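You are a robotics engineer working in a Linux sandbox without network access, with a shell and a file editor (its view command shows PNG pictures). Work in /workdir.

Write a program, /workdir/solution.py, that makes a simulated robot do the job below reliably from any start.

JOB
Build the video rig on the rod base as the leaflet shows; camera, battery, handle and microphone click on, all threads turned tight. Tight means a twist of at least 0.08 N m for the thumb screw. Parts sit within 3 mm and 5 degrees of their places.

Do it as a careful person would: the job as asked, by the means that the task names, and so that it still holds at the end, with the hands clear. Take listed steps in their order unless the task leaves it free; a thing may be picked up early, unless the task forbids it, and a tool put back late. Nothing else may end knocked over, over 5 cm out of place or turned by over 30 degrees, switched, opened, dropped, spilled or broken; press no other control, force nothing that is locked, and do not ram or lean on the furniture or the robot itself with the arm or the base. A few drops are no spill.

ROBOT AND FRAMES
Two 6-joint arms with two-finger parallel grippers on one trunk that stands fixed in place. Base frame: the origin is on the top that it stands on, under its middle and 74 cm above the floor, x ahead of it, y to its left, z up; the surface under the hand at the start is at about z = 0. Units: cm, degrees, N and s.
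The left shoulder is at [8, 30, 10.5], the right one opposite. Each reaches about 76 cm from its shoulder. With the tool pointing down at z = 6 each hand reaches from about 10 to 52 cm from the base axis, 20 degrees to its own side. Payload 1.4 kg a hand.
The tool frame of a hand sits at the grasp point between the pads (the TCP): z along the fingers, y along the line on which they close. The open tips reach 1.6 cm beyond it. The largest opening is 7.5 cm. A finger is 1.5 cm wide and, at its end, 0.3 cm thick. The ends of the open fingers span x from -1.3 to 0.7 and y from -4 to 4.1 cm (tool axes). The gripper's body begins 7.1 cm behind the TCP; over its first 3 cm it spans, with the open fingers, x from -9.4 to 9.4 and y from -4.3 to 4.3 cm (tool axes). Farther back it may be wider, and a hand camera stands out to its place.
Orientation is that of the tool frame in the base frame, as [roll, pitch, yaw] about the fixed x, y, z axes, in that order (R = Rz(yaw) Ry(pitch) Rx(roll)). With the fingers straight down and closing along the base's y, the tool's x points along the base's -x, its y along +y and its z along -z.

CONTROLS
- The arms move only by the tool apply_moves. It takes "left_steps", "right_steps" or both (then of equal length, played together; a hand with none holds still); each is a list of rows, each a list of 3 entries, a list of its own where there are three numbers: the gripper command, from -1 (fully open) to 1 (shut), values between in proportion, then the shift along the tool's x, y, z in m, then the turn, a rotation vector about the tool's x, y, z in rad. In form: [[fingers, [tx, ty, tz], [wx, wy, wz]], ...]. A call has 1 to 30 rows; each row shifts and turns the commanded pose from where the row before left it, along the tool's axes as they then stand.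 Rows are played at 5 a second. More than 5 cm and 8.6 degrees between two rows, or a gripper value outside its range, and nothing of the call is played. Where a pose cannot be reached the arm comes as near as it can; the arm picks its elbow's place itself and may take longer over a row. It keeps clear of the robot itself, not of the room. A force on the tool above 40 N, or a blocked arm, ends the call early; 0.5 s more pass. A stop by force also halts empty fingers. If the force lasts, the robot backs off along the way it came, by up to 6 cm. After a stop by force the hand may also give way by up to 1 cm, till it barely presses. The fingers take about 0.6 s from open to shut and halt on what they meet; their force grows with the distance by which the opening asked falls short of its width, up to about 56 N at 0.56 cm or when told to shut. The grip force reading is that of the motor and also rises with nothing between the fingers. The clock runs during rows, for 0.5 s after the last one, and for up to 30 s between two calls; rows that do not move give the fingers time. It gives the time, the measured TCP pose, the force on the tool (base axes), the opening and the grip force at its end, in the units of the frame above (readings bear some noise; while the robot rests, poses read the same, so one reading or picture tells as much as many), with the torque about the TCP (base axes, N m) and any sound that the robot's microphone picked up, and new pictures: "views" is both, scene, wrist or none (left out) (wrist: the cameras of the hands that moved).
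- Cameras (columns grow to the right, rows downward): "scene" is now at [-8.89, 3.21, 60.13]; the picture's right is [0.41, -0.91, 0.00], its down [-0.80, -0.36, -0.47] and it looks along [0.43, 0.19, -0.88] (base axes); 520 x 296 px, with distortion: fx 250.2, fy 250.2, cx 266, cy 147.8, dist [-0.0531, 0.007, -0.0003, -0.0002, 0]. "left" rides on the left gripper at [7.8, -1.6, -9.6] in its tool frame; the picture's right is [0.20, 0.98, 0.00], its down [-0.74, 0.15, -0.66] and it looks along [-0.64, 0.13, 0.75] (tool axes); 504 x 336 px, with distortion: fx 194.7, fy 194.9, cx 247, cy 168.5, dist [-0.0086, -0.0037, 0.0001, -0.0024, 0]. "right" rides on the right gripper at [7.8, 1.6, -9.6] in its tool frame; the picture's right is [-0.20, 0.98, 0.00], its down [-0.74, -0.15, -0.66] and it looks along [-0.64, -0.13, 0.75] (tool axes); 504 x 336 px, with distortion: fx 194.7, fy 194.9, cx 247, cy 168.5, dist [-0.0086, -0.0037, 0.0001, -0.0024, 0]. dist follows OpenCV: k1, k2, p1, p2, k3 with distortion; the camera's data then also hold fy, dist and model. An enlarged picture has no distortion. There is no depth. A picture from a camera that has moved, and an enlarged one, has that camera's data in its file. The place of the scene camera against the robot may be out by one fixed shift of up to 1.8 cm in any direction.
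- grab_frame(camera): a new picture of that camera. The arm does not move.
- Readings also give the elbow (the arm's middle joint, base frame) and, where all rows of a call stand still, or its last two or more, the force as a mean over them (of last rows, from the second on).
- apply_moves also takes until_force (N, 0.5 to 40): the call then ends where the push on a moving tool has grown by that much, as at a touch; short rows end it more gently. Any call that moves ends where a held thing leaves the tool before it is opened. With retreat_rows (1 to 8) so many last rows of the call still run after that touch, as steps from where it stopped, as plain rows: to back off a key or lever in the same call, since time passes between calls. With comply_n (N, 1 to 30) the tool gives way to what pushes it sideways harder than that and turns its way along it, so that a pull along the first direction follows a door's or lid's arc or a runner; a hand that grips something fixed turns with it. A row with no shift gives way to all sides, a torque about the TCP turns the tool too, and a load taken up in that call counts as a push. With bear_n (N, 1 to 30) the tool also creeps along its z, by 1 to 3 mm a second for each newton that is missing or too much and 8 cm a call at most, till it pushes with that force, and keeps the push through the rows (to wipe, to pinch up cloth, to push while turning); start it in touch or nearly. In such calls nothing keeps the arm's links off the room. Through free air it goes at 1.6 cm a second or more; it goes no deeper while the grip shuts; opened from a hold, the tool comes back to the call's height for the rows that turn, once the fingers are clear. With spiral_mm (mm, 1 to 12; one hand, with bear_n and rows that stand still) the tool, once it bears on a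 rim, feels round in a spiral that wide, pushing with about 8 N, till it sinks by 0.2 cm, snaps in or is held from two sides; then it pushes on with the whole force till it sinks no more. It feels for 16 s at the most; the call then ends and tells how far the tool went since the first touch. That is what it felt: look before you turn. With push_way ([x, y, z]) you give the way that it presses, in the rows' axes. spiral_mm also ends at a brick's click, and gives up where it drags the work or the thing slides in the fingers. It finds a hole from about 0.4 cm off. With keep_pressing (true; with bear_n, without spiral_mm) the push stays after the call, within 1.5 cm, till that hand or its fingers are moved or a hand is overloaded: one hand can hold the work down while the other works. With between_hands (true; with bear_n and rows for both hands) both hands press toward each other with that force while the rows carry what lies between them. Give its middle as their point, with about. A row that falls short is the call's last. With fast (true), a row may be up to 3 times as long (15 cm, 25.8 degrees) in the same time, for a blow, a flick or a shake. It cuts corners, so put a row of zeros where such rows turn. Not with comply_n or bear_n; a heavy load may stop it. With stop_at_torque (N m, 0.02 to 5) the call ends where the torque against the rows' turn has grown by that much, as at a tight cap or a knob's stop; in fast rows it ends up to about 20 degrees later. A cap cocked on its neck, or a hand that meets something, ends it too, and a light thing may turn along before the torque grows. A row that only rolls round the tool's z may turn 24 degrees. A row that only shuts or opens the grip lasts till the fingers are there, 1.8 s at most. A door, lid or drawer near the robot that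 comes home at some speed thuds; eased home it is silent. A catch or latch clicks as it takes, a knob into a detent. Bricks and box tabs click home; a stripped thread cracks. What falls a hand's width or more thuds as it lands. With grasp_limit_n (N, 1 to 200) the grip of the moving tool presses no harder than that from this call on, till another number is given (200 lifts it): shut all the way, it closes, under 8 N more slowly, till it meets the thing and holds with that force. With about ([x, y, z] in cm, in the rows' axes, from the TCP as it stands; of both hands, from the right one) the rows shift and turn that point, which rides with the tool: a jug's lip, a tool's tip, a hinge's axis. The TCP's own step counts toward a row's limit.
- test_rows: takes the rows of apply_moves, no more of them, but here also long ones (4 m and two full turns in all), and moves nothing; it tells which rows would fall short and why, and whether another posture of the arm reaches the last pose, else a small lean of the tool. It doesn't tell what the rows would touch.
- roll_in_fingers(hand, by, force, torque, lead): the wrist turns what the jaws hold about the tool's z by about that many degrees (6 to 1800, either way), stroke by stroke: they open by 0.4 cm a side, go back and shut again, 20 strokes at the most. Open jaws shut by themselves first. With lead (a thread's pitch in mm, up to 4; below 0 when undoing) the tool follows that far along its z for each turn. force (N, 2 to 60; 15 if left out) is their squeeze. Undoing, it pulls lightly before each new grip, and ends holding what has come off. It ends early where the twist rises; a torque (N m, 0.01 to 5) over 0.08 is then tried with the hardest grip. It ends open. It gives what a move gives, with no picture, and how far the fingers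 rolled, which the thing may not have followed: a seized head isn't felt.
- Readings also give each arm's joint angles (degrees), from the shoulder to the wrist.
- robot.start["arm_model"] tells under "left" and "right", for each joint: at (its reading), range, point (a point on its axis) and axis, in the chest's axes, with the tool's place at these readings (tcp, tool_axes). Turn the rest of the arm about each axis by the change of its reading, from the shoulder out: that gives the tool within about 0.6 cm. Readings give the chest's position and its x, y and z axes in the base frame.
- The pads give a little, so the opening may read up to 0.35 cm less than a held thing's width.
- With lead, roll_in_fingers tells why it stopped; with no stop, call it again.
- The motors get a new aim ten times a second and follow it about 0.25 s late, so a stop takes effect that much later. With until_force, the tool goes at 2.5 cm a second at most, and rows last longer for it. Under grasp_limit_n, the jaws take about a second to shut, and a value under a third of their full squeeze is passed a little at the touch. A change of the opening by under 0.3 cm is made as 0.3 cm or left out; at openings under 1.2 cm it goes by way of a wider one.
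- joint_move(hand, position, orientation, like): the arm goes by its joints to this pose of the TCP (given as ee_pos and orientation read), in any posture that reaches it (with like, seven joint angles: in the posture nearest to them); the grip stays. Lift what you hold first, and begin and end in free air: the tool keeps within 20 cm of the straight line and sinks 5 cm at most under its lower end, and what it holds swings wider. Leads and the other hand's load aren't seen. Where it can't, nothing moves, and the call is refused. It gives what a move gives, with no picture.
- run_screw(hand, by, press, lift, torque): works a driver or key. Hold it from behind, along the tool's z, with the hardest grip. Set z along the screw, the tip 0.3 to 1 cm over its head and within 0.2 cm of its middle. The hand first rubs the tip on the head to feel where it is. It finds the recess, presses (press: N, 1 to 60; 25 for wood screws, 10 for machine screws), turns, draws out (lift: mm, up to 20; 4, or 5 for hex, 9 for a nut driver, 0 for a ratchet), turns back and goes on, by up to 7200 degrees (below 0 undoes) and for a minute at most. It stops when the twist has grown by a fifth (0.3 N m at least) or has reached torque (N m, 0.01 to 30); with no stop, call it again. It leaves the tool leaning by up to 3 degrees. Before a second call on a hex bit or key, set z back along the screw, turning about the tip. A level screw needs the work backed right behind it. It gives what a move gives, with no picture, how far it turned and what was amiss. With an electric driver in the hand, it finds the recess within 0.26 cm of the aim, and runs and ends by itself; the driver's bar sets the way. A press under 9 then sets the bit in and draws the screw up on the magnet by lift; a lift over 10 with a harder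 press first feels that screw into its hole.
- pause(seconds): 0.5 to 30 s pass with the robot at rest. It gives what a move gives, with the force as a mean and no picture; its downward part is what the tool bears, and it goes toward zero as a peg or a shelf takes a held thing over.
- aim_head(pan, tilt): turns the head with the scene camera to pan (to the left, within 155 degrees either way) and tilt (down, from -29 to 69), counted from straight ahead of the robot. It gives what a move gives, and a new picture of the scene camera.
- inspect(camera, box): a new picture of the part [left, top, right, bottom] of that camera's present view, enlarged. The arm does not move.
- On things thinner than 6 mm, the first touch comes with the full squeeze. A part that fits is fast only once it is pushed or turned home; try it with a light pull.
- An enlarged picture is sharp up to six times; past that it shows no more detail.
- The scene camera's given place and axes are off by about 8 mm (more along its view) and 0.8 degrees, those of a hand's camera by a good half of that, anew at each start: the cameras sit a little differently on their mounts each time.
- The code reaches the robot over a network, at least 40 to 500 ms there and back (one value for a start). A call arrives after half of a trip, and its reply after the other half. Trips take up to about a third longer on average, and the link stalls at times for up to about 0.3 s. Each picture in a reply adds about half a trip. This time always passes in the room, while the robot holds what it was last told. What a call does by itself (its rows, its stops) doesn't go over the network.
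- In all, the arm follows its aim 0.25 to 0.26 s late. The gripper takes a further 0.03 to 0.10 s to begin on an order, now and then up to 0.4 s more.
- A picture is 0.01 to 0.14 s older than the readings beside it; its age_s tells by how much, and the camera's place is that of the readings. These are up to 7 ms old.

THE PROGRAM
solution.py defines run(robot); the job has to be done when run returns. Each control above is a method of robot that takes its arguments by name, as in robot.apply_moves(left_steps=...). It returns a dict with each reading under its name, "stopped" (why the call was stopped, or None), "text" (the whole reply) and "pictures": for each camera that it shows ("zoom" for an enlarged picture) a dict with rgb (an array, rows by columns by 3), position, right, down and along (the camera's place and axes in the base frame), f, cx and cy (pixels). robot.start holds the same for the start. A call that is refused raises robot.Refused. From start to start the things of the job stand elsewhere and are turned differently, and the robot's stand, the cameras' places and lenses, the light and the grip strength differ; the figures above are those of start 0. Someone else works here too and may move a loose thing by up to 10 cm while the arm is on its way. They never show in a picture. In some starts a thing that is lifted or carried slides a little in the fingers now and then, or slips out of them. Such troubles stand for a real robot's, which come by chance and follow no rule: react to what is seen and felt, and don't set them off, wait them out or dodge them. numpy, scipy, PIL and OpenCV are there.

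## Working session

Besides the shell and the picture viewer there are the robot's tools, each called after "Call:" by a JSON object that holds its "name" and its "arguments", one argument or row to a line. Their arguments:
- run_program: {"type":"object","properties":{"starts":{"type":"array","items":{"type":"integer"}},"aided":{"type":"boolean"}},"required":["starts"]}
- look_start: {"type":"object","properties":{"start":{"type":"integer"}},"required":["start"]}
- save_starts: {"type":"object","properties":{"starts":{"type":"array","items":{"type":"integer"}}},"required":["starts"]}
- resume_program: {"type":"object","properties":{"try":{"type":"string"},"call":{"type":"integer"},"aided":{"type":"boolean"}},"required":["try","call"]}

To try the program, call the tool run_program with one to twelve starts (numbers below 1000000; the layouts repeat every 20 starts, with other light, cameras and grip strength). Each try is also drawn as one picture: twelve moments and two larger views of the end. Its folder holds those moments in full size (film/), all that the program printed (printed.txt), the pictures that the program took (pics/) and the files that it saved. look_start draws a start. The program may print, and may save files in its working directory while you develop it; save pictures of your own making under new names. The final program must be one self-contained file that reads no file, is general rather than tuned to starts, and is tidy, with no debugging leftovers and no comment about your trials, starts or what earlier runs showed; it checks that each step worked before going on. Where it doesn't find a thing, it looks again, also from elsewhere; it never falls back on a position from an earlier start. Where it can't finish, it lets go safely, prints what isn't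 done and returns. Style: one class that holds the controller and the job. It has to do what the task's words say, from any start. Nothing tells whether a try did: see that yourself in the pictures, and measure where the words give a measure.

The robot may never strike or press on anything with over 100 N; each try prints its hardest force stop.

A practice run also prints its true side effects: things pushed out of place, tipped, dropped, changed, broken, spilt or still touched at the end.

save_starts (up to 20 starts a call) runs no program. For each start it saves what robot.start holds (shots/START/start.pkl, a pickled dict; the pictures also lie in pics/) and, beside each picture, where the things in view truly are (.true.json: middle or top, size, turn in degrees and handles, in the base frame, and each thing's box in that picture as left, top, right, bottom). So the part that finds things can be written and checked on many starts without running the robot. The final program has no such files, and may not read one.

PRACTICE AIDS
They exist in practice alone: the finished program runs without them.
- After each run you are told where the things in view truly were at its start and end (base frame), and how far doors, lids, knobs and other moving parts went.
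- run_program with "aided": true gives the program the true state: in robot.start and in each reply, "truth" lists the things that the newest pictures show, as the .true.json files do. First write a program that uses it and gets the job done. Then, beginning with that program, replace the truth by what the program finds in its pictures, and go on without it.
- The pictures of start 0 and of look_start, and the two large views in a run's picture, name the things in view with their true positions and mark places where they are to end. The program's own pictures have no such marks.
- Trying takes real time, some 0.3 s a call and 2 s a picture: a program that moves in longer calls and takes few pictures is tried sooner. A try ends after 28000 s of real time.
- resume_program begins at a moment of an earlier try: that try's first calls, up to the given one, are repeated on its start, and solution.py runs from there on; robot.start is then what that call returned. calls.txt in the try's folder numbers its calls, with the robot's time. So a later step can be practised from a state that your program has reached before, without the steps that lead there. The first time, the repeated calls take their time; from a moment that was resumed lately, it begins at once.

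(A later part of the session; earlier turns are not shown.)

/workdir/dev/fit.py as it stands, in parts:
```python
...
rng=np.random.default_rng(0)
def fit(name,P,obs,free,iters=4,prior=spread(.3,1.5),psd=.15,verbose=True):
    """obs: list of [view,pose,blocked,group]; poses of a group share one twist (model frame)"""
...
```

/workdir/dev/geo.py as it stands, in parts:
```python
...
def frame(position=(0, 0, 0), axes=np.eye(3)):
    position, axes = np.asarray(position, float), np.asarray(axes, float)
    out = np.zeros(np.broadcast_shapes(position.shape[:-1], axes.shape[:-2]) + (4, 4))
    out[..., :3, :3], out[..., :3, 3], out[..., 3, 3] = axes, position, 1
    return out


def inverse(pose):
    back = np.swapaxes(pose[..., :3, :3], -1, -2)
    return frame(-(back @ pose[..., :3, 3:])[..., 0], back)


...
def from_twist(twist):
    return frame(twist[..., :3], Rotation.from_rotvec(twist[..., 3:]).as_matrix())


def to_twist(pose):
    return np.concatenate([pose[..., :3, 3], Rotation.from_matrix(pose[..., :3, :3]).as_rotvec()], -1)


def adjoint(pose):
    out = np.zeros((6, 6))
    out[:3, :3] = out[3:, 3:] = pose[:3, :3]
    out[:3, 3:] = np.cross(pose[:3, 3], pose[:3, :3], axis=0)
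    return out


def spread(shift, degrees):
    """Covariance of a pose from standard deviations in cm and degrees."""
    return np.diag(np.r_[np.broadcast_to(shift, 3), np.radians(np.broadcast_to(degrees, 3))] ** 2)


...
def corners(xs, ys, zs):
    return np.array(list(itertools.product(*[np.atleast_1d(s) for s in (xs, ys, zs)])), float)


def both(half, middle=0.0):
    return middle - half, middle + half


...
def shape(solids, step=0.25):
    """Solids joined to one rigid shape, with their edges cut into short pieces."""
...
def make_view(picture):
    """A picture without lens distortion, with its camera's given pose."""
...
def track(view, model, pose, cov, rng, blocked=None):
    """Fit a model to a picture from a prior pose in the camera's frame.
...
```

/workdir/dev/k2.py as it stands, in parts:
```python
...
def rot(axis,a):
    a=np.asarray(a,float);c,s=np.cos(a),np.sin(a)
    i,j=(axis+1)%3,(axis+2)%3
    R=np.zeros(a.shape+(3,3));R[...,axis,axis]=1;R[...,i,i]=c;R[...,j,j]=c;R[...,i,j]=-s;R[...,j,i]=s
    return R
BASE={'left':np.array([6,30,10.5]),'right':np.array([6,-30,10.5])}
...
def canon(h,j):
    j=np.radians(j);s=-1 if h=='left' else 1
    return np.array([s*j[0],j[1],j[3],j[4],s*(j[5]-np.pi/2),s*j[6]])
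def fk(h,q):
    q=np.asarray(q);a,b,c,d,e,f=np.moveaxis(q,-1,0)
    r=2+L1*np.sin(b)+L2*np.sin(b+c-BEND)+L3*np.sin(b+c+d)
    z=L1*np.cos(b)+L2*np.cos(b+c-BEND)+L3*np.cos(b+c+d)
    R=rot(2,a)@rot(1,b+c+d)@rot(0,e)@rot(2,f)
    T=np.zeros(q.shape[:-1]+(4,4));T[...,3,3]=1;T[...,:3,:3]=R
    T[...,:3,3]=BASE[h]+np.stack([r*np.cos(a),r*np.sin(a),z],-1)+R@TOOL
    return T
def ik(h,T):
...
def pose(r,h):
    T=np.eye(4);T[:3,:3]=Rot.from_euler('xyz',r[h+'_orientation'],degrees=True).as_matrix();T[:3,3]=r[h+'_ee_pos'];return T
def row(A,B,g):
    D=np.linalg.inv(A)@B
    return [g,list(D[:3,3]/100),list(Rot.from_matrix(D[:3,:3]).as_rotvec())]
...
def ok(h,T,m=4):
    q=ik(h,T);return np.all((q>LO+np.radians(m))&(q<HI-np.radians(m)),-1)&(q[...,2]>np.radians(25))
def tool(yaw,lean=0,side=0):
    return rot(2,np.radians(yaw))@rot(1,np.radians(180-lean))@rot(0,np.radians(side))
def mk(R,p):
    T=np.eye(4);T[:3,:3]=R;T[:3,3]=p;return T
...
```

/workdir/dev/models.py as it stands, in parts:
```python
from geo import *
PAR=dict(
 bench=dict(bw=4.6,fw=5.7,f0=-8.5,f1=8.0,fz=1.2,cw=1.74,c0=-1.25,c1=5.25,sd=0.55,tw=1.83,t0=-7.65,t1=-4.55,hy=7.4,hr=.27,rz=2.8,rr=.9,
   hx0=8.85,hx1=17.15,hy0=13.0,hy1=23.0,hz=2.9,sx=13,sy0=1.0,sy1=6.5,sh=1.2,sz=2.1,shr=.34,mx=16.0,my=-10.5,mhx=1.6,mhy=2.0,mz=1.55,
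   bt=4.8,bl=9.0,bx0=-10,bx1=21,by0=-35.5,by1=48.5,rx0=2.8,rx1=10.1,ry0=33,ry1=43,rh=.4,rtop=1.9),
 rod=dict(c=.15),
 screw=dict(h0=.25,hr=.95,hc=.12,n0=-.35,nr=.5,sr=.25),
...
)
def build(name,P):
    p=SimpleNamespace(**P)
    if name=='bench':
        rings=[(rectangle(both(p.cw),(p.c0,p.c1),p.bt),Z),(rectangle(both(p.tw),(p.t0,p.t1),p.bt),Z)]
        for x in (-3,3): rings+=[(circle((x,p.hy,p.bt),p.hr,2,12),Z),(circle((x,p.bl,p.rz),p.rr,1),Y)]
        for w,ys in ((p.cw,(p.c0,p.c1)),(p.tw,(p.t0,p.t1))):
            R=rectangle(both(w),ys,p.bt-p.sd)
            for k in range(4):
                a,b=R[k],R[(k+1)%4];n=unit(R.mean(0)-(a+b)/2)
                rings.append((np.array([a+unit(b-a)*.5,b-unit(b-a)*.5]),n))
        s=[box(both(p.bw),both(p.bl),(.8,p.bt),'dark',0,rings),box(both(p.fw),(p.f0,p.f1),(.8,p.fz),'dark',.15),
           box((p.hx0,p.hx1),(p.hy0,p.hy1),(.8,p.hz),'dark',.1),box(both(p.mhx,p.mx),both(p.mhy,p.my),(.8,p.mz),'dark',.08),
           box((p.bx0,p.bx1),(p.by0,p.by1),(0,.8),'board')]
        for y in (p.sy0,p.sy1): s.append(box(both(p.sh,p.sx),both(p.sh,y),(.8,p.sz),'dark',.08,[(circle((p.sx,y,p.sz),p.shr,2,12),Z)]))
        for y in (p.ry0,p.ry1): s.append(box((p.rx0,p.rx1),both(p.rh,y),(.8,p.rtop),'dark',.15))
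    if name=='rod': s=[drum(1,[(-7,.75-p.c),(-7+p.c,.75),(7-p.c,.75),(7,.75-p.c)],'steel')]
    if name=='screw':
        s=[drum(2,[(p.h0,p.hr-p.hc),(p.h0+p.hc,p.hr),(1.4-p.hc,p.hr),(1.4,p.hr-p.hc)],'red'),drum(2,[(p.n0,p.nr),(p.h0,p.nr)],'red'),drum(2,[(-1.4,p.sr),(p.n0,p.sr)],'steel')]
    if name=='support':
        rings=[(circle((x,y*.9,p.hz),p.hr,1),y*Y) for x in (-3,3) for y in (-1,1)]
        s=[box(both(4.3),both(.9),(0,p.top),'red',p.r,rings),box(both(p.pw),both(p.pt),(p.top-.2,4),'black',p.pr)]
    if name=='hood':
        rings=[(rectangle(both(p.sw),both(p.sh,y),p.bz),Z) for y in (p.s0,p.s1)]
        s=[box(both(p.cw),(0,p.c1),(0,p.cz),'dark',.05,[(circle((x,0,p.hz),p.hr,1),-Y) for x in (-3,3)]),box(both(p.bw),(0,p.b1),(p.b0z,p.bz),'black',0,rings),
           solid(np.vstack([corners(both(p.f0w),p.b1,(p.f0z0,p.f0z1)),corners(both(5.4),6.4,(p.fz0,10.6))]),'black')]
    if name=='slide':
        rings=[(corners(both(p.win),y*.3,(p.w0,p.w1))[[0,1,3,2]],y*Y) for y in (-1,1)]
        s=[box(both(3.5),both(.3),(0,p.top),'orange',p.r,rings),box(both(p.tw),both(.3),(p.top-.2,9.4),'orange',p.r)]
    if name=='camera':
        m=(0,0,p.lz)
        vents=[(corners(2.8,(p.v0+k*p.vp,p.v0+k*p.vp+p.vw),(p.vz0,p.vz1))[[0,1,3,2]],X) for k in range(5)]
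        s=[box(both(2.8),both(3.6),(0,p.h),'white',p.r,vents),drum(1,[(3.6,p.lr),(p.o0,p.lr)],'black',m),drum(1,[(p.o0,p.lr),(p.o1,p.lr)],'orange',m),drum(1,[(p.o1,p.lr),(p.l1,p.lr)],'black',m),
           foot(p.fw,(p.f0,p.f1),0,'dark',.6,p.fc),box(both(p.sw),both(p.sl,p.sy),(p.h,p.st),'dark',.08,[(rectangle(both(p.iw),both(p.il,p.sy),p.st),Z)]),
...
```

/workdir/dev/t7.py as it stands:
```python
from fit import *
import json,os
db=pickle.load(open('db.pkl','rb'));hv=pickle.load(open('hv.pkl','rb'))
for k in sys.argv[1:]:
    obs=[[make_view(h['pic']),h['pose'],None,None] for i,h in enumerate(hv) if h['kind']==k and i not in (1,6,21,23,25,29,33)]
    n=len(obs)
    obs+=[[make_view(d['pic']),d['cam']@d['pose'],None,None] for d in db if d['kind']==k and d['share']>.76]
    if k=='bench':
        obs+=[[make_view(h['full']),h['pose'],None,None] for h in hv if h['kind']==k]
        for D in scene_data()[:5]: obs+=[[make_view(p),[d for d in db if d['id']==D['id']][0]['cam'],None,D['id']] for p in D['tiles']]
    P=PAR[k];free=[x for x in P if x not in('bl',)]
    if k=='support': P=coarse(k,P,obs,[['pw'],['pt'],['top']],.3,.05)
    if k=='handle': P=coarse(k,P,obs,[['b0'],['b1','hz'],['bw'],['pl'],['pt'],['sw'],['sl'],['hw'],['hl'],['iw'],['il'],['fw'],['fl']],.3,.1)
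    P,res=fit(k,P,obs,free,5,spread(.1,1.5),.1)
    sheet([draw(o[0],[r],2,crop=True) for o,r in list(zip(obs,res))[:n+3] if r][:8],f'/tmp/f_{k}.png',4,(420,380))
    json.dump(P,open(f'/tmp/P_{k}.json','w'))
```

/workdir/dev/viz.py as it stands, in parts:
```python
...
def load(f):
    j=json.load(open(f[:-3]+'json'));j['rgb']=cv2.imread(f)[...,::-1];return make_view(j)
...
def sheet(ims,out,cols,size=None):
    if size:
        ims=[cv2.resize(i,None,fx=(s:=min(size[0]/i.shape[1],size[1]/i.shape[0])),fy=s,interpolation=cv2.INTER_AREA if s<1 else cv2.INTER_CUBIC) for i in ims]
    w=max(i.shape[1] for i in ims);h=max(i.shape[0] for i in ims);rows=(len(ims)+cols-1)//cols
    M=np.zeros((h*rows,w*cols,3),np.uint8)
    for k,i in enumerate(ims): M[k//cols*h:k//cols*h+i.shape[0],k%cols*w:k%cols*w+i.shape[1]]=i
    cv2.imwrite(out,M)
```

View /tmp/m.png

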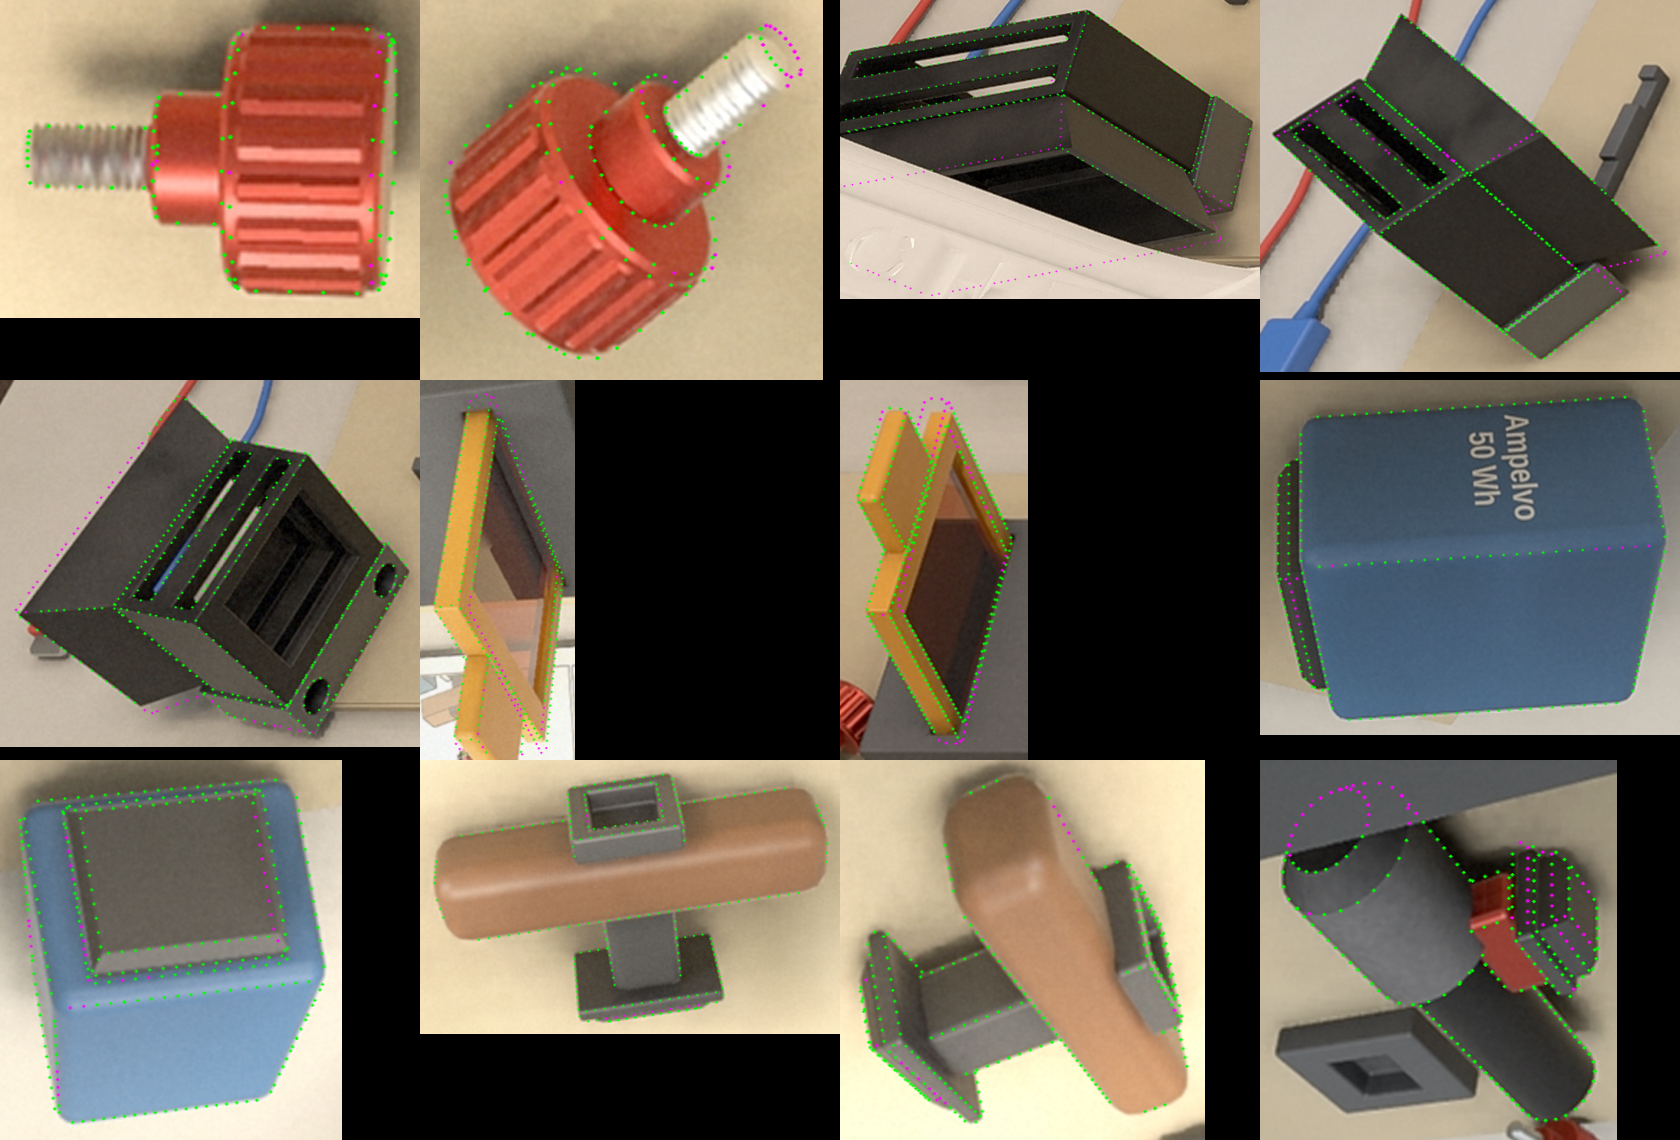

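```bash
cd /workdir/dev; python3 - <<'E'
import json,re
s=open('models.py').read()
a=s.index("PAR=dict(");b=s.index("def build")
ns={};exec(s[a:b],ns);PAR=ns['PAR']
for k in PAR: PAR[k]={x:round(v,2) for x,v in json.load(open(f'/tmp/P_{k}.json')).items()}
PAR['bench'].update(fw=5.8,f0=-8.5,f1=8.0,fz=1.15,cw=1.75,c0=-1.25,c1=5.25,sd=.55,tw=1.85,t0=-7.65,t1=-4.55,hy=7.4,rz=2.9,rr=.78,hx0=8.8,hx1=17.2,hy0=13,hy1=23,sy1=6.5,mx=16,my=-10.5,bx0=-10,bx1=20.85,by0=-35.42,by1=48.42,ry0=33,ry1=43)
PAR['battery'].update(r=.4,fw=1.8,fl=1.52,fc=.25);PAR['handle'].update(fw=.9,fl=1.6,fc=.25,hz=4.8);PAR['slide'].update(top=7.0,tw=1.5,w0=.55,w1=6.45,r=.05)
PAR['hood'].update(fw=5.3,fy=6.3,fz1=10.5,fz0=1.9,ww=2.9,wz0=3.3,wz1=9.0);PAR['screw'].update(tip=-1.3)
s=s[:a]+"PAR=dict(\n"+"".join(f" {k}=dict({','.join(f'{x}={v}' for x,v in P.items())}),\n" for k,P in PAR.items())+")\n"+s[b:]
s=s.replace("corners(both(5.4),6.4,(p.fz0,10.6))","corners(both(p.fw),p.fy,(p.fz0,p.fz1))").replace("p.bz),Z) for y in (p.s0,p.s1)]","p.bz),Z) for y in (p.s0,p.s1)]+[(corners(both(p.ww),0,(p.wz0,p.wz1))[[0,1,3,2]],-Y)]")
s=s.replace("(-1.4,p.sr)","(p.tip,p.sr)")
open('models.py','w').write(s)
E
python3 boot2.py hood; sed -i "s/^    if k=='support'.*/    if k=='hood': P=coarse(k,P,obs,[['fw'],['fy'],['fz1'],['fz0'],['ww'],['wz0'],['wz1']],.4,.1)/; /k=='handle'/d" t7.py; python3 t7.py hood screw; python3 boot2.py hood
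```

```text
hood 0.82/0.62/0.3 0.43/0.74/0.4 0.88/0.85/0.2 0.95/0.83/0.1 0.95/0.84/0.1 0.99/0.82/0.5 0.94/0.89/0.2 0.99/0.82/0.5 0.99/0.83/0.3
['fw'] [5.3]
['fy'] [6.3]
['fz1'] [10.5]
['fz0'] [2.2]
['ww'] [2.8]
['wz0'] [3.5]
['wz1'] [9.0]
hood cw=4.29(±0.03) c1=4.20(±0.03) cz=2.57(±0.03) hz=1.20(±0.06) hr=0.77(±0.04) bw=4.08(±0.02) b1=3.53(±0.02) bz=9.85(±0.04) b0z=2.54(±0.03) fz0=2.24(±0.04) s0=0.87 s1=2.67 sw=3.62(±0.02) sh=0.39 f0w=4.05(±0.03) f0z0=2.63(±0.06) f0z1=9.70(±0.04) fw=5.34(±0.02) fy=6.34(±0.03) fz1=10.41(±0.04) ww=2.85(±0.03) wz0=3.60(±0.05) wz1=9.07(±0.05) | share 0.97
screw h0=0.23 hr=0.96 hc=0.02 n0=-0.34 nr=0.48 sr=0.23 tip=-1.30(±0.02) | share 0.96
hood 0.82/0.62/0.3 0.43/0.74/0.4 0.88/0.85/0.2 0.95/0.83/0.1 0.95/0.84/0.1 0.99/0.82/0.5 0.94/0.89/0.2 0.99/0.82/0.5 0.99/0.83/0.3
```

View /tmp/f_hood.png

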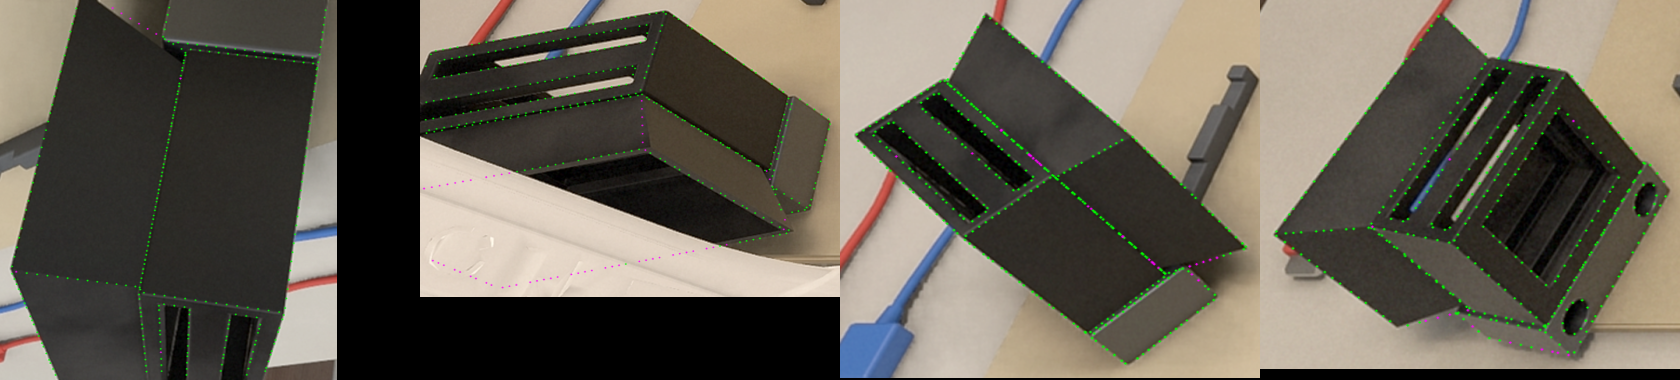

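```bash
cd /workdir/dev; python3 - <<'E'
import json
s=open('models.py').read()
a=s.index("PAR=dict(");b=s.index("def build")
ns={};exec(s[a:b],ns);PAR=ns['PAR']
for k in ('hood','screw'): PAR[k]={x:round(v,2) for x,v in json.load(open(f'/tmp/P_{k}.json')).items()}
PAR['hood'].update(cw=4.3,cz=2.6,hz=1.3,b0z=2.6,hr=.8,f0w=4.08);PAR['bench']['rz']=3.0;PAR['support'].update(top=2.6,hz=1.3);PAR['screw'].update(hc=.06)
s=s[:a]+"PAR=dict(\n"+"".join(f" {k}=dict({','.join(f'{x}={v}' for x,v in P.items())}),\n" for k,P in PAR.items())+")\n"+s[b:]
open('models.py','w').write(s)
E
cat > ../solution.py <<'E'
import numpy as np, json, os, time, sys, pickle
sys.path.insert(0,'/workdir/dev')
from k2 import *
def go(robot,h,q0,q1,g=-1,views='wrist'):
    n=1
    while True:
        Ts=fk(h,np.linspace(q0,q1,n+1));rows=[row(a,b,g) for a,b in zip(Ts[:-1],Ts[1:])]
        if all(np.linalg.norm(r[1])<.035 and np.linalg.norm(r[2])<.13 for r in rows): break
        n+=1
    rows+=[[g,[0,0,0],[0,0,0]]]*2
    for i in range(0,len(rows),30): r=robot.apply_moves(**{h+'_steps':rows[i:i+30]},**({'views':views} if i+30>=len(rows) and views else {}))
    return r
def run(robot):
    r=robot.start;rng=np.random.default_rng(1);log=[]
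    b=[t for t in r['truth'] if 'orange' in t['name']][0]['centre'];b=np.array([b[0]-13,b[1]-20.8,0])
    park={h:np.radians([s*120,25,65,55,0,0]) for h,s in (('left',1),('right',-1))};up=np.radians([0,10,70,65,0,0])
    for h in park:
        go(robot,h,ik(h,pose(r,h)),up,views=None);r=go(robot,h,up,park[h],views=None)
    for h in park:
        go(robot,h,park[h],up,views=None);q=up;n=0
        while n<26:
            p=b+[rng.uniform(-6,14),rng.uniform(-14,14),rng.uniform(13,24)]
            a=np.degrees(np.arctan2(*(p-BASE[h])[1::-1]))
            T=mk(tool(a,rng.uniform(-15,50),rng.uniform(-30,30))@rot(2,np.radians(rng.uniform(-100,100))),p)
            cam=p+T[:3,:3]@[7.8,0,-9.6];al=T[:3,:3]@[-.64,0,.75];d=b+[3,0,4]-cam
            if not ok(h,T) or d@al/np.linalg.norm(d)<.88: continue
            q1=ik(h,T);Ts=fk(h,np.linspace(q,q1,12))
            if (Ts[:,:3,3]+Ts[:,:3,:3]@[-10.4,0,-5.5])[:,2].min()<14 or Ts[:,2,3].min()<12.9 or cam[2]<16: continue
            steps=[q1]+([ik(h,mk(T[:3,:3],p+d)) for d in ([.5,0,0],[0,0,0],[0,.5,0],[0,0,0],[0,0,.5],[0,0,0])] if n==5 else [])
            for q1 in steps:
                g=1 if n%6==3 else 0 if n%6==4 else -1
                r=go(robot,h,q,q1,g);log.append(dict(h=h,q=q1,r={k:v for k,v in r.items() if k not in('pictures','truth')},pic=r['pictures'][h]));q=q1
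            n+=1
        go(robot,h,q,up,views=None);go(robot,h,up,park[h],views=None)
    pickle.dump((b,log),open('log.pkl','wb'))
E
```

```text
(no output)
```

Call:
{"name": "run_program", "arguments": {
  "starts": [4,26],
  "aided": true
}}

```text
start 4: the program ran to its end; ended at 240 s after 80 calls; force stops 0; side effects: none; picture: runs/020_start4/film.png
truly, at the start (base frame, cm): rig rod middle [30.8, 23.0, 1.5], turned -28.0 degrees; rig rod middle [45.2, 46.9, 1.5], turned -52.0 degrees; lens support middle [32.6, 50.3, 2.8], turned -83.0 degrees; matte box hood middle [29.8, 38.0, 6.1], turned 159.0 degrees; orange filter slide middle [43.0, 22.8, 5.8], turned -90.0 degrees; green filter slide middle [43.0, 17.2, 5.8], turned -90.0 degrees; thumb screw middle [41.5, -3.2, 1.8], turned -156.0 degrees; thumb screw middle [45.6, 27.6, 1.8], turned -127.0 degrees; box camera middle [22.2, -22.0, 3.6], turned 15.0 degrees; block battery middle [46.1, -29.0, 2.8], turned 169.0 degrees; top handle middle [46.7, -13.8, 2.1], turned 172.0 degrees; rig microphone middle [48.2, 4.2, 2.0], turned -97.0 degrees; white lead middle [42.0, -38.0, 0.3]; green lead middle [42.0, -41.5, 0.3]; yellow lead middle [42.0, -45.0, 0.3]; white plug middle [25.0, -38.0, 0.6], turned -90.0 degrees
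truly, at the end (base frame, cm): rig rod middle [30.8, 23.0, 1.5], turned -28.0 degrees; rig rod middle [45.2, 46.9, 1.5], turned -52.0 degrees; lens support middle [32.6, 50.3, 2.8], turned -83.0 degrees; matte box hood middle [29.8, 38.0, 6.1], turned 159.0 degrees; orange filter slide middle [43.0, 22.8, 5.8], turned -90.0 degrees; green filter slide middle [43.0, 17.2, 5.8], turned -90.0 degrees; thumb screw middle [41.5, -3.2, 1.8], turned -156.0 degrees; thumb screw middle [45.6, 27.6, 1.8], turned -127.0 degrees; box camera middle [22.2, -22.0, 3.6], turned 15.0 degrees; block battery middle [46.1, -29.0, 2.8], turned 169.0 degrees; top handle middle [46.7, -13.8, 2.1], turned 172.0 degrees; rig microphone middle [48.2, 4.2, 2.0], turned -97.0 degrees

start 26: the program ran to its end; ended at 258 s after 80 calls; force stops 0; side effects: none; picture: runs/020_start26/film.png
truly, at the start (base frame, cm): rig rod middle [23.3, 22.7, 1.5], turned 120.0 degrees; rig rod middle [47.6, 29.7, 1.5], turned -21.0 degrees; lens support middle [23.4, 9.5, 2.8], turned 28.0 degrees; matte box hood middle [22.0, 37.2, 6.1], turned -47.0 degrees; orange filter slide middle [43.0, 12.8, 5.8], turned -90.0 degrees; green filter slide middle [43.0, 7.2, 5.8], turned -90.0 degrees; thumb screw middle [40.0, 3.0, 1.8], turned -103.0 degrees; thumb screw middle [48.2, -22.5, 1.8], turned -135.0 degrees; box camera middle [22.3, -32.9, 3.6], turned -22.0 degrees; block battery middle [46.1, -32.4, 2.8], turned 167.0 degrees; top handle middle [37.2, -26.9, 2.1], turned -119.0 degrees; rig microphone middle [43.4, -15.0, 2.0], turned 14.0 degrees; blue lead middle [42.0, 46.0, 0.3]; white lead middle [42.0, -48.0, 0.3]; red lead middle [42.0, 50.0, 0.3]; blue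 plug middle [25.0, 46.0, 0.6], turned -90.0 degrees
truly, at the end (base frame, cm): rig rod middle [23.3, 22.7, 1.5], turned 120.0 degrees; rig rod middle [47.6, 29.7, 1.5], turned -21.0 degrees; lens support middle [23.4, 9.5, 2.8], turned 28.0 degrees; matte box hood middle [22.0, 37.2, 6.1], turned -47.0 degrees; orange filter slide middle [43.0, 12.8, 5.8], turned -90.0 degrees; green filter slide middle [43.0, 7.2, 5.8], turned -90.0 degrees; thumb screw middle [40.0, 3.0, 1.8], turned -103.0 degrees; thumb screw middle [48.2, -22.5, 1.8], turned -135.0 degrees; box camera middle [22.3, -32.9, 3.6], turned -22.0 degrees; block battery middle [46.1, -32.4, 2.8], turned 167.0 degrees; top handle middle [37.2, -26.9, 2.1], turned -119.0 degrees; rig microphone middle [43.4, -15.0, 2.0], turned 14.0 degrees
```

```bash
cd /workdir/dev; cat > t8.py <<'E'
from fit import *
import k2
np.set_printoptions(suppress=True,linewidth=170,precision=2)
B=build('bench',PAR['bench']);out=[]
for s in (4,26):
    b,log=pickle.load(open(f'/workdir/runs/020_start{s}/log.pkl','rb'))
    if s==4: print(log[3]['r']['text'][:900])
    for l in log:
        v=make_view(l['pic']);cam=inverse(v.given)@frame(b);A=adjoint(inverse(cam))
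        rs=[track(v,B,cam,A@spread(1.0,3.5)@A.T,rng) for _ in range(3)];r=max(rs,key=lambda r:r.share)
        r=track(v,B,r.pose,A@spread(.2,.5)@A.T,rng)
        T=k2.pose(l['r'],l['h'])
        out.append(dict(s=s,h=l['h'],qc=l['q'],T=T,given=v.given,true=frame(b)@inverse(r.pose),info=adjoint(inverse(r.pose)).T@r.info@adjoint(inverse(r.pose)),share=r.share,j=k2.canon(l['h'],l['r'][l['h']+'_joint angles']),F=l['r'][l['h']+'_contact_force'],w=l['r'][l['h']+'_grip_width'],pic=l['pic']))
pickle.dump(out,open('arm.pkl','wb'))
for s in (4,26):
  for h in ('left','right'):
    O=[o for o in out if o['s']==s and o['h']==h]
    C=np.array([to_twist(inverse(o['T'])@o['given']) for o in O]);print(s,h,'mount',C.mean(0).round(3),C.std(0).round(4))
    print(' shares',np.array([o['share'] for o in O]).round(2))
    print(' ik-j',np.degrees(np.array([k2.ik(h,o['T'])-o['j'] for o in O])).mean(0),np.degrees(np.array([k2.ik(h,o['T'])-o['j'] for o in O])).std(0))
    print(' ik-cmd',np.degrees(np.array([k2.ik(h,o['T'])-o['qc'] for o in O])).mean(0),np.degrees(np.array([k2.ik(h,o['T'])-o['qc'] for o in O])).std(0))
E
python3 t8.py
```

```text
t: 38.3
left_ee_pos: [25.54, 14.91, 18.98]
left_orientation: [166.9, 32.9, 115.8]
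left_contact_force: [0.5, 0.4, 0.5]
left_mean force: [0.92, -0.14, 1.62]
left_wrist_torque: [0.0, 0.01, 0.02]
left_grip_width: 0.0
left_grip_force: 43.8
left_joint angles: [41.1, -27.1, 0.0, 114.8, 57.2, 90.1, -19.2]
left_elbow: [-1.61, 36.61, 34.01]
right_ee_pos: [-17.78, -71.35, 18.42]
right_orientation: [179.9, 35.2, 60.0]
right_contact_force: [0.6, 0.5, 0.4]
right_mean force: [0.11, 0.1, -0.05]
right_wrist_torque: [0.03, 0.01, 0.0]
right_grip_width: 7.49
right_grip_force: 0.0
right_joint angles: [-119.9, 24.6, 0.0, 65.3, 55.0, 89.9, 0.0]
right_elbow: [-0.5, -41.21, 34.51]
left joints allow a turn about the tool's z of: [100.0, -150.0]
chest position: [0.01, -0.0, 10.49]
chest axes: [[1.0, 0.0, 0.0], [0.0, 1.0, 0.0], [0.0, 0.0, 1.0]]
head pan, tilt: [20.1, 57.8]
4 left mount [ 7.84 -1.61 -9.61 -0.6  -0.49  1.31] [0.02 0.04 0.02 0.   0.   0.  ]
 shares [0.84 0.89 0.8  0.89 0.85 0.91 0.91 0.91 0.92 0.92 0.92 0.91 0.8  0.76 0.89 0.77 0.83 0.81 0.83 0.59 0.74 0.87 0.85 0.74 0.81 0.79 0.81 0.88 0.79 0.88 0.85 0.89]
 ik-j [-0.01  0.01  0.05 -0.07  0.    0.01] [0.03 0.05 0.07 0.06 0.05 0.05]
 ik-cmd [ 0.14 -0.02 -0.01  0.04  0.09  0.06] [0.18 0.34 0.41 0.32 0.29 0.27]
4 right mount [ 7.81  1.64 -9.72 -0.52 -0.63  1.69] [0.03 0.03 0.02 0.   0.   0.  ]
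 shares [0.79 0.8  0.79 0.77 0.65 0.9  0.9  0.91 0.89 0.9  0.9  0.9  0.89 0.91 0.79 0.79 0.84 0.8  0.79 0.69 0.86 0.75 0.62 0.89 0.75 0.76 0.84 0.86 0.94 0.88 0.85 0.89]
 ik-j [-0.   -0.    0.06 -0.06 -0.   -0.  ] [0.05 0.04 0.05 0.07 0.04 0.05]
 ik-cmd [-0.01  0.09 -0.11  0.16 -0.04  0.01] [0.18 0.34 0.38 0.31 0.31 0.3 ]
26 left mount [ 7.82 -1.62 -9.6  -0.6  -0.49  1.3 ] [0.02 0.02 0.01 0.   0.   0.  ]
 shares [0.89 0.91 0.86 0.84 0.86 0.83 0.83 0.82 0.83 0.83 0.84 0.83 0.9  0.83 0.79 0.78 0.87 0.87 0.83 0.78 0.93 0.89 0.82 0.77 0.81 0.79 0.82 0.84 0.85 0.66 0.85 0.89]
 ik-j [ 0.    0.01  0.04 -0.07  0.02  0.  ] [0.04 0.05 0.06 0.07 0.05 0.04]
 ik-cmd [-0.02  0.01  0.03 -0.01 -0.03 -0.08] [0.21 0.44 0.52 0.36 0.32 0.32]
26 right mount [ 7.81  1.62 -9.71 -0.52 -0.63  1.69] [0.04 0.05 0.02 0.   0.   0.  ]
 shares [0.68 0.83 0.78 0.89 0.72 0.77 0.76 0.75 0.75 0.77 0.77 0.77 0.93 0.82 0.86 0.86 0.82 0.77 0.88 0.81 0.74 0.7  0.85 0.81 0.72 0.77 0.76 0.9  0.85 0.82 0.93 0.89]
 ik-j [-0.01 -0.02  0.08 -0.08 -0.   -0.02] [0.04 0.04 0.06 0.05 0.04 0.06]
 ik-cmd [ 0.04  0.08 -0.12  0.13  0.06  0.03] [0.25 0.3  0.38 0.38 0.3  0.38]
```

```bash
cd /workdir/dev; cat > t9.py <<'E'
from fit import *
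import k2
from scipy.optimize import least_squares
np.set_printoptions(suppress=True,linewidth=170,precision=2)
out=pickle.load(open('arm.pkl','rb'))
def axes(h,q):
    a,b,c,d,e,f=q;Rz=k2.rot(2,a);P=[k2.BASE[h]];r=2;z=0
    for L,t in ((0,0),(k2.L1,b),(k2.L2,b+c-k2.BEND),(k2.L3,b+c+d)):
        r+=L*np.sin(t);z+=L*np.cos(t);P.append(k2.BASE[h]+Rz@[r,0,z])
    T=k2.fk(h,q);P.append(P[-1]);W=[Z,Rz@Y,Rz@Y,Rz@Y,Rz@k2.rot(1,b+c+d)@X,T[:3,2]]
    return np.array(P),np.array(W),T
def torque(h,q):
    P,W,T=axes(h,q);m=[((P[1]+P[2])/2,1.3,1),((P[2]+P[3])/2,1.0,2),((P[3]+P[4])/2,.45,3),(P[4]+5*T[:3,2],.4,4),(P[4]+T[:3,:3]@[1.,0,10],.55,5)]
    return np.array([sum(np.cross(p-P[j],[0,0,-9.81*w])@W[j] for p,w,k in m if k>=j) for j in range(6)])/100
for s in (4,26):
  for h in ('left','right'):
    O=[o for o in out if o['s']==s and o['h']==h]
    C=from_twist(np.array([to_twist(inverse(o['T'])@o['given']) for o in O]).mean(0))
    for o in O: o['q']=k2.ik(h,o['given']@inverse(C));o['tau']=torque(h,o['q']);o['C']=C
    if __name__=='__main__' and s==4:
      for o in O[:17]: print(np.degrees(o['q']).round(0),np.degrees(k2.ik(h,o['true']@inverse(C))-o['q']),o['tau'],np.degrees(o['q']-o['qc']).round(1))
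      print()
E
python3 t9.py
```

```text
[-65. -15. 109.  58. -30.  39.] [-0.74  0.3   0.33 -1.09 -0.47  0.53] [ 0.    3.22  5.28  0.64  0.35 -0.03] [ 0.2  0.3 -0.4  0.1  0.4 -0.2]
[-43.  -9. 106.  52.  13.  -7.] [-1.03 -0.62  1.49 -2.26 -0.88  0.31] [ 0.    4.2   5.42  0.75 -0.15  0.01] [-0.1 -0.   0.1  0.3 -0.1  0.2]
[-32.  23.  82.  67.  32. -25.] [-0.78 -1.03  2.34 -3.08 -0.73 -0.09] [ 0.    7.93  4.86  0.16 -0.4   0.03] [-0.2 -0.  -0.2  0.2 -0.2  0.3]
[-41. -27. 115.  57.  -0.  19.] [-0.83 -0.65  1.07 -1.74 -0.46  0.46] [ 0.    1.78  5.39  0.87  0.02 -0.01] [ 0.2  0.2 -0.2  0.2  0.3 -0.1]
[-52.  -9. 114.  44. -13. -72.] [-0.77 -0.44  1.41 -1.71 -1.05  0.65] [0.   4.22 5.52 0.81 0.09 0.02] [ 0.3 -0.3  0.4  0.   0.5  0.5]
[-59.   8.  94.  54. -15. -49.] [-0.63 -0.38  1.61 -1.95 -0.9   0.53] [0.   6.36 5.3  0.6  0.14 0.01] [ 0.1 -0.1  0.3 -0.4  0.2 -0. ]
[-59.   8.  94.  54. -15. -48.] [-0.98 -0.28  1.49 -1.93 -1.03  0.42] [0.   6.41 5.3  0.6  0.13 0.01] [-0.1 -0.3  0.4 -0.3  0.1 -0. ]
[-59.   8.  94.  54. -15. -48.] [-0.7  -0.21  1.41 -1.86 -0.92  0.5 ] [0.   6.4  5.3  0.6  0.13 0.01] [ 0.4  0.2 -0.2 -0.3  0.4  0.4]
[-59.   7.  95.  54. -15. -48.] [-0.89 -0.29  1.46 -1.88 -0.94  0.5 ] [0.   6.29 5.3  0.6  0.13 0.01] [ 0.1  0.4 -0.3 -0.1  0.2  0.1]
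[-59.   7.  94.  54. -15. -48.] [-0.67 -0.25  1.46 -1.9  -0.88  0.56] [0.   6.33 5.3  0.6  0.13 0.01] [ 0.3 -0.3  0.2 -0.1  0.4  0.4]
[-59.   8.  93.  55. -15. -48.] [-0.74 -0.25  1.44 -1.87 -0.89  0.49] [0.   6.34 5.3  0.61 0.13 0.01] [ 0.3 -0.3  0.2 -0.3  0.4  0.3]
[-59.   7.  94.  55. -15. -48.] [-0.76 -0.35  1.52 -1.91 -0.91  0.52] [0.   6.34 5.3  0.61 0.13 0.01] [ 0.2 -0.3 -0.2  0.1  0.4  0.3]
[-51. -14. 118.  33.  -9. -94.] [-1.66  0.    0.87 -1.3  -1.99  0.43] [0.   3.88 5.78 1.07 0.05 0.04] [ 0.1  0.2 -0.2  0.4  0.1  0.3]
[-50. -12. 119.  32.  -1. -79.] [-1.14 -0.42  1.52 -2.01 -1.46  0.61] [ 0.    4.06  5.76  1.06 -0.03  0.04] [-0.  -0.3  0.1  0.3 -0.2 -0.1]
[-52.  14.  73.  75.  -6.  11.] [-0.63 -0.39  1.63 -2.26 -0.49  0.32] [ 0.    6.84  4.93  0.41  0.08 -0.01] [ 0.2  0.2 -0.2  0.1  0.1 -0.2]
[-44.  -3. 103.  56.   3. -85.] [-1.38 -0.67  1.63 -1.91 -1.49 -0.03] [ 0.    4.89  5.35  0.66 -0.09  0.02] [-0.1  0.4 -0.4  0.5 -0.3  0.1]
[-71.  21.  73.  81. -25.  75.] [-0.43  0.66  0.44 -1.33  0.1   0.32] [ 0.    7.6   4.77  0.14  0.36 -0.01] [ 0.3 -0.5  0.6 -0.4  0.3 -0.1]

[ 53.   5.  90.  78.  -3. -36.] [-0.29  1.56  0.16 -0.06 -1.86  2.44] [0.   5.52 4.81 0.16 0.01 0.  ] [-0.1  0.4 -0.5 -0.1  0.2  0.6]
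[ 68.   4. 104.  45.  25. -81.] [-0.04  1.3   1.5  -0.57 -1.35  2.12] [ 0.    5.88  5.39  0.7  -0.31  0.03] [-0.3  0.4 -0.5  0.5 -0.5  0.3]
[ 45.   8.  87.  68. -12.  37.] [-1.44  1.88 -0.32 -0.1  -2.14  0.72] [ 0.    6.15  5.06  0.41  0.17 -0.02] [ 0.2 -0.4  0.4 -0.2  0.2 -0.1]
[ 40.  16.  79.  73. -33.  35.] [-1.12  2.15 -0.69  0.14 -2.06  1.08] [ 0.    7.09  4.91  0.26  0.42 -0.03] [ 0.3 -0.4  0.2 -0.2  0.3  0.3]
[ 29.  12.  93.  81. -27.   1.] [-0.66  2.18 -0.94 -0.53 -2.01  1.81] [ 0.    6.11  4.49 -0.22  0.33 -0.02] [ 0.1 -0.1  0.2 -0.5 -0.4  0.2]
[53. 11. 85. 59.  4. 35.] [-1.83  2.06 -0.97  0.42 -2.51  0.59] [ 0.    6.8   5.29  0.63 -0.02 -0.01] [-0.1  0.3  0.1  0.5 -0.2 -0.5]
[53. 11. 85. 59.  4. 35.] [-1.58  1.99 -0.9   0.31 -2.52  0.63] [ 0.    6.82  5.3   0.64 -0.02 -0.01] [ 0.2 -0.3  0.2  0.3  0.  -0. ]
[53. 11. 85. 59.  4. 35.] [-1.85  2.06 -0.95  0.36 -2.52  0.58] [ 0.    6.81  5.3   0.64 -0.02 -0.01] [-0.1  0.3 -0.5  0.4 -0.1 -0.3]
[54. 11. 85. 59.  4. 35.] [-1.86  2.06 -0.97  0.37 -2.54  0.59] [ 0.    6.84  5.3   0.64 -0.02 -0.01] [-0.1 -0.4  0.5  0.2 -0.1 -0.4]
[54. 11. 85. 59.  4. 35.] [-1.59  2.1  -0.98  0.39 -2.49  0.62] [ 0.    6.83  5.3   0.64 -0.02 -0.01] [ 0.2  0.4 -0.5  0.3  0.1 -0.1]
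[54. 11. 84. 59.  4. 35.] [-1.61  1.96 -0.75  0.24 -2.46  0.59] [ 0.    6.81  5.29  0.64 -0.02 -0.01] [ 0.2  0.2  0.4 -0.2  0.   0.1]
[54. 11. 85. 58.  4. 35.] [-1.58  2.09 -0.99  0.4  -2.5   0.6 ] [ 0.    6.79  5.31  0.64 -0.02 -0.01] [0.1 0.1 0.1 0.  0.  0.1]
[  42.   -3.  111.   49.  -16. -100.] [ 0.61 -0.05  1.49 -0.29 -1.25  2.81] [0.   4.89 5.33 0.64 0.14 0.02] [ 0.3  0.3 -0.2  0.1  0.5  0.3]
[  36.   10.   85.   72.  -26. -102.] [ 0.56 -0.36  1.5  -0.34 -1.42  3.02] [0.   6.33 5.   0.36 0.27 0.02] [ 0.5 -0.8  1.  -0.8  0.5  0.7]
[54. 12. 90. 60.  0. 84.] [-2.6   0.87  1.2  -0.69 -2.36 -0.06] [ 0.    6.83  5.16  0.46  0.05 -0.02] [-0.2 -0.2 -0.1  0.1 -0.4 -0.3]
[ 67.   8.  87.  64.  33. -73.] [-0.27  0.86  2.17 -0.98 -1.69  2.25] [ 0.    6.29  5.15  0.5  -0.42  0.03] [-0.3  0.6 -0.4  0.3 -0.3  0.5]
[52. 18. 69. 80. -0. 74.] [-2.13  0.72  1.38 -0.81 -2.24  0.23] [ 0.    7.24  4.84  0.35  0.05 -0.01] [ 0.2 -0.2 -0.2  0.   0.3 -0. ]
```

```bash
cd /workdir/dev; cat > t10.py <<'E'
from t9 import *
def feats(o,kind):
    F=[]
    for j in range(6):
        f=[1.]
        if 'c' in kind: f.append(o['tau'][j]/[1,5,5,1,1,1][j] if 0<j<5 else 0)
        if 'b' in kind: f.append(np.tanh(np.degrees(o['q'][j]-o['qc'][j])/.15))
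        if 'B' in kind: f.append(np.tanh(o['tau'][j]/.1) if 2<j<5 else 0)
        if 's' in kind: f+=[np.sin(o['q'][j]),np.cos(o['q'][j])]
        if 'l' in kind: f+=[o['q'][j]]
        F.append(f)
    return np.array(F)
for kind in ('','c','cb','cbB','cbs','cbl'):
 for s in (4,26):
  for h in ('left','right'):
    O=[o for o in out if o['s']==s and o['h']==h and o['share']>.7];F=np.array([feats(o,kind) for o in O]);q=np.array([o['q'] for o in O]);n=F.shape[2]
    true=np.array([o['true'] for o in O]);C=O[0]['C']
    W=np.array([np.linalg.cholesky(np.linalg.inv(np.linalg.inv(o['info'])+spread(.05,.12))).T for o in O])
    def err(x): return to_twist(inverse(true)@from_twist(x[:6])@k2.fk(h,q+np.radians(np.einsum('ijk,jk->ij',F,x[12:].reshape(6,n))))@C@from_twist(x[6:12]))
    sd=np.r_[[.2]*3,[.003]*3,[.4]*3,[.01]*3,[2.]*(6*n)]
    r=least_squares(lambda x:np.r_[np.einsum('ijk,ik->ij',W,err(x)).ravel(),x/sd],np.zeros(12+6*n),loss='soft_l1')
    e=err(r.x);x=r.x
    print(kind,s,h,'cost %.0f'%r.cost,'rms mm',np.sqrt(np.median(e[:,:3]**2,0))*14.8,'deg',np.degrees(np.sqrt(np.median(e[:,3:]**2,0)))*1.48)
    if kind=='cb': print('   trunk',x[:3],np.degrees(x[3:6]),'mount',x[6:9],np.degrees(x[9:12]));print('  ',*x[12:].reshape(6,n).T)
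E
python3 t10.py
```

```text
 4 left cost 39 rms mm [0.39 0.45 0.57] deg [0.1  0.1  0.09]
 4 right cost 49 rms mm [0.48 0.65 0.58] deg [0.08 0.15 0.13]
 26 left cost 43 rms mm [0.53 0.57 0.84] deg [0.06 0.12 0.08]
 26 right cost 56 rms mm [0.43 0.93 0.72] deg [0.23 0.17 0.21]
c 4 left cost 33 rms mm [0.4  0.37 0.37] deg [0.09 0.09 0.08]
c 4 right cost 44 rms mm [0.52 0.59 0.56] deg [0.08 0.15 0.1 ]
c 26 left cost 39 rms mm [0.49 0.48 0.68] deg [0.1  0.12 0.09]
c 26 right cost 36 rms mm [0.31 0.44 0.37] deg [0.12 0.12 0.09]
cb 4 left cost 27 rms mm [0.53 0.36 0.39] deg [0.09 0.05 0.05]
   trunk [-0.15 -0.09 -0.05] [ 0.07 -0.93  0.04] mount [ 0.18 -0.26  0.31] [-0.38 -0.13 -0.12]
   [-0.02  0.17  0.5  -1.34  0.29  0.89] [ 0.    0.29 -0.02  0.38  0.5   0.  ] [ 0.13  0.02  0.01 -0.02  0.05  0.02]
cb 4 right cost 31 rms mm [0.37 0.36 0.39] deg [0.06 0.13 0.05]
   trunk [ 0.43 -0.34 -0.24] [-0.03 -0.9   0.05] mount [0.29 0.26 0.85] [0.15 0.12 0.13]
   [-0.89  0.54  0.32  0.57 -2.58  1.7 ] [0.   0.29 0.1  0.22 0.6  0.  ] [ 0.16  0.02 -0.01 -0.01  0.06  0.04]
cb 26 left cost 28 rms mm [0.45 0.39 0.44] deg [0.09 0.11 0.05]
   trunk [0.19 0.08 0.01] [ 0.1  -0.46 -0.05] mount [-0.17  0.26 -1.02] [-0.02  0.05 -0.03]
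   [ 0.16 -0.25  0.43 -0.01 -0.27 -2.66] [0.   0.26 0.31 0.2  0.46 0.  ] [0.12 0.03 0.02 0.01 0.03 0.07]
cb 26 right cost 31 rms mm [0.23 0.52 0.39] deg [0.11 0.12 0.06]
   trunk [ 0.14  0.09 -0.11] [ 0.02 -0.01  0.06] mount [-0.22 -0.38 -0.61] [-0.35 -0.07  0.1 ]
   [ 0.71 -0.1  -0.53  0.85  2.29  0.6 ] [0.   0.26 0.19 0.67 0.39 0.  ] [ 0.1  -0.01 -0.02 -0.05  0.04  0.06]
cbB 4 left cost 26 rms mm [0.47 0.33 0.47] deg [0.08 0.07 0.05]
cbB 4 right cost 30 rms mm [0.32 0.32 0.27] deg [0.07 0.12 0.06]
cbB 26 left cost 27 rms mm [0.43 0.38 0.3 ] deg [0.09 0.11 0.05]
cbB 26 right cost 27 rms mm [0.26 0.55 0.37] deg [0.1  0.11 0.06]
cbs 4 left cost 26 rms mm [0.52 0.38 0.43] deg [0.08 0.06 0.05]
cbs 4 right cost 29 rms mm [0.36 0.27 0.26] deg [0.05 0.1  0.06]
cbs 26 left cost 26 rms mm [0.51 0.37 0.43] deg [0.08 0.11 0.05]
cbs 26 right cost 26 rms mm [0.25 0.51 0.4 ] deg [0.12 0.09 0.08]
cbl 4 left cost 27 rms mm [0.51 0.34 0.36] deg [0.08 0.06 0.05]
cbl 4 right cost 30 rms mm [0.31 0.28 0.28] deg [0.05 0.1  0.05]
cbl 26 left cost 28 rms mm [0.46 0.36 0.41] deg [0.08 0.11 0.06]
cbl 26 right cost 30 rms mm [0.26 0.58 0.4 ] deg [0.11 0.12 0.07]
```

```bash
cd /workdir/dev; cat > t11.py <<'E'
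from fit import *
out=pickle.load(open('arm.pkl','rb'))
ims=[]
for h in ('left','right'):
  O=[o for o in out if o['s']==26 and o['h']==h]
  for lo,hi in ((7,8),(3,5),(-1,1)):
    I=np.array([make_view(o['pic']).image for o in O if lo<o['w']<hi])
    im=np.percentile(I,70,axis=0)[140:,130:390]
    ims.append(cv2.resize(np.uint8(255*(im/255)**.6)[...,::-1],None,fx=2.2,fy=2.2,interpolation=cv2.INTER_CUBIC))
sheet(ims,'/tmp/m.png',3)
E
python3 t11.py
```

```text
(no output)
```

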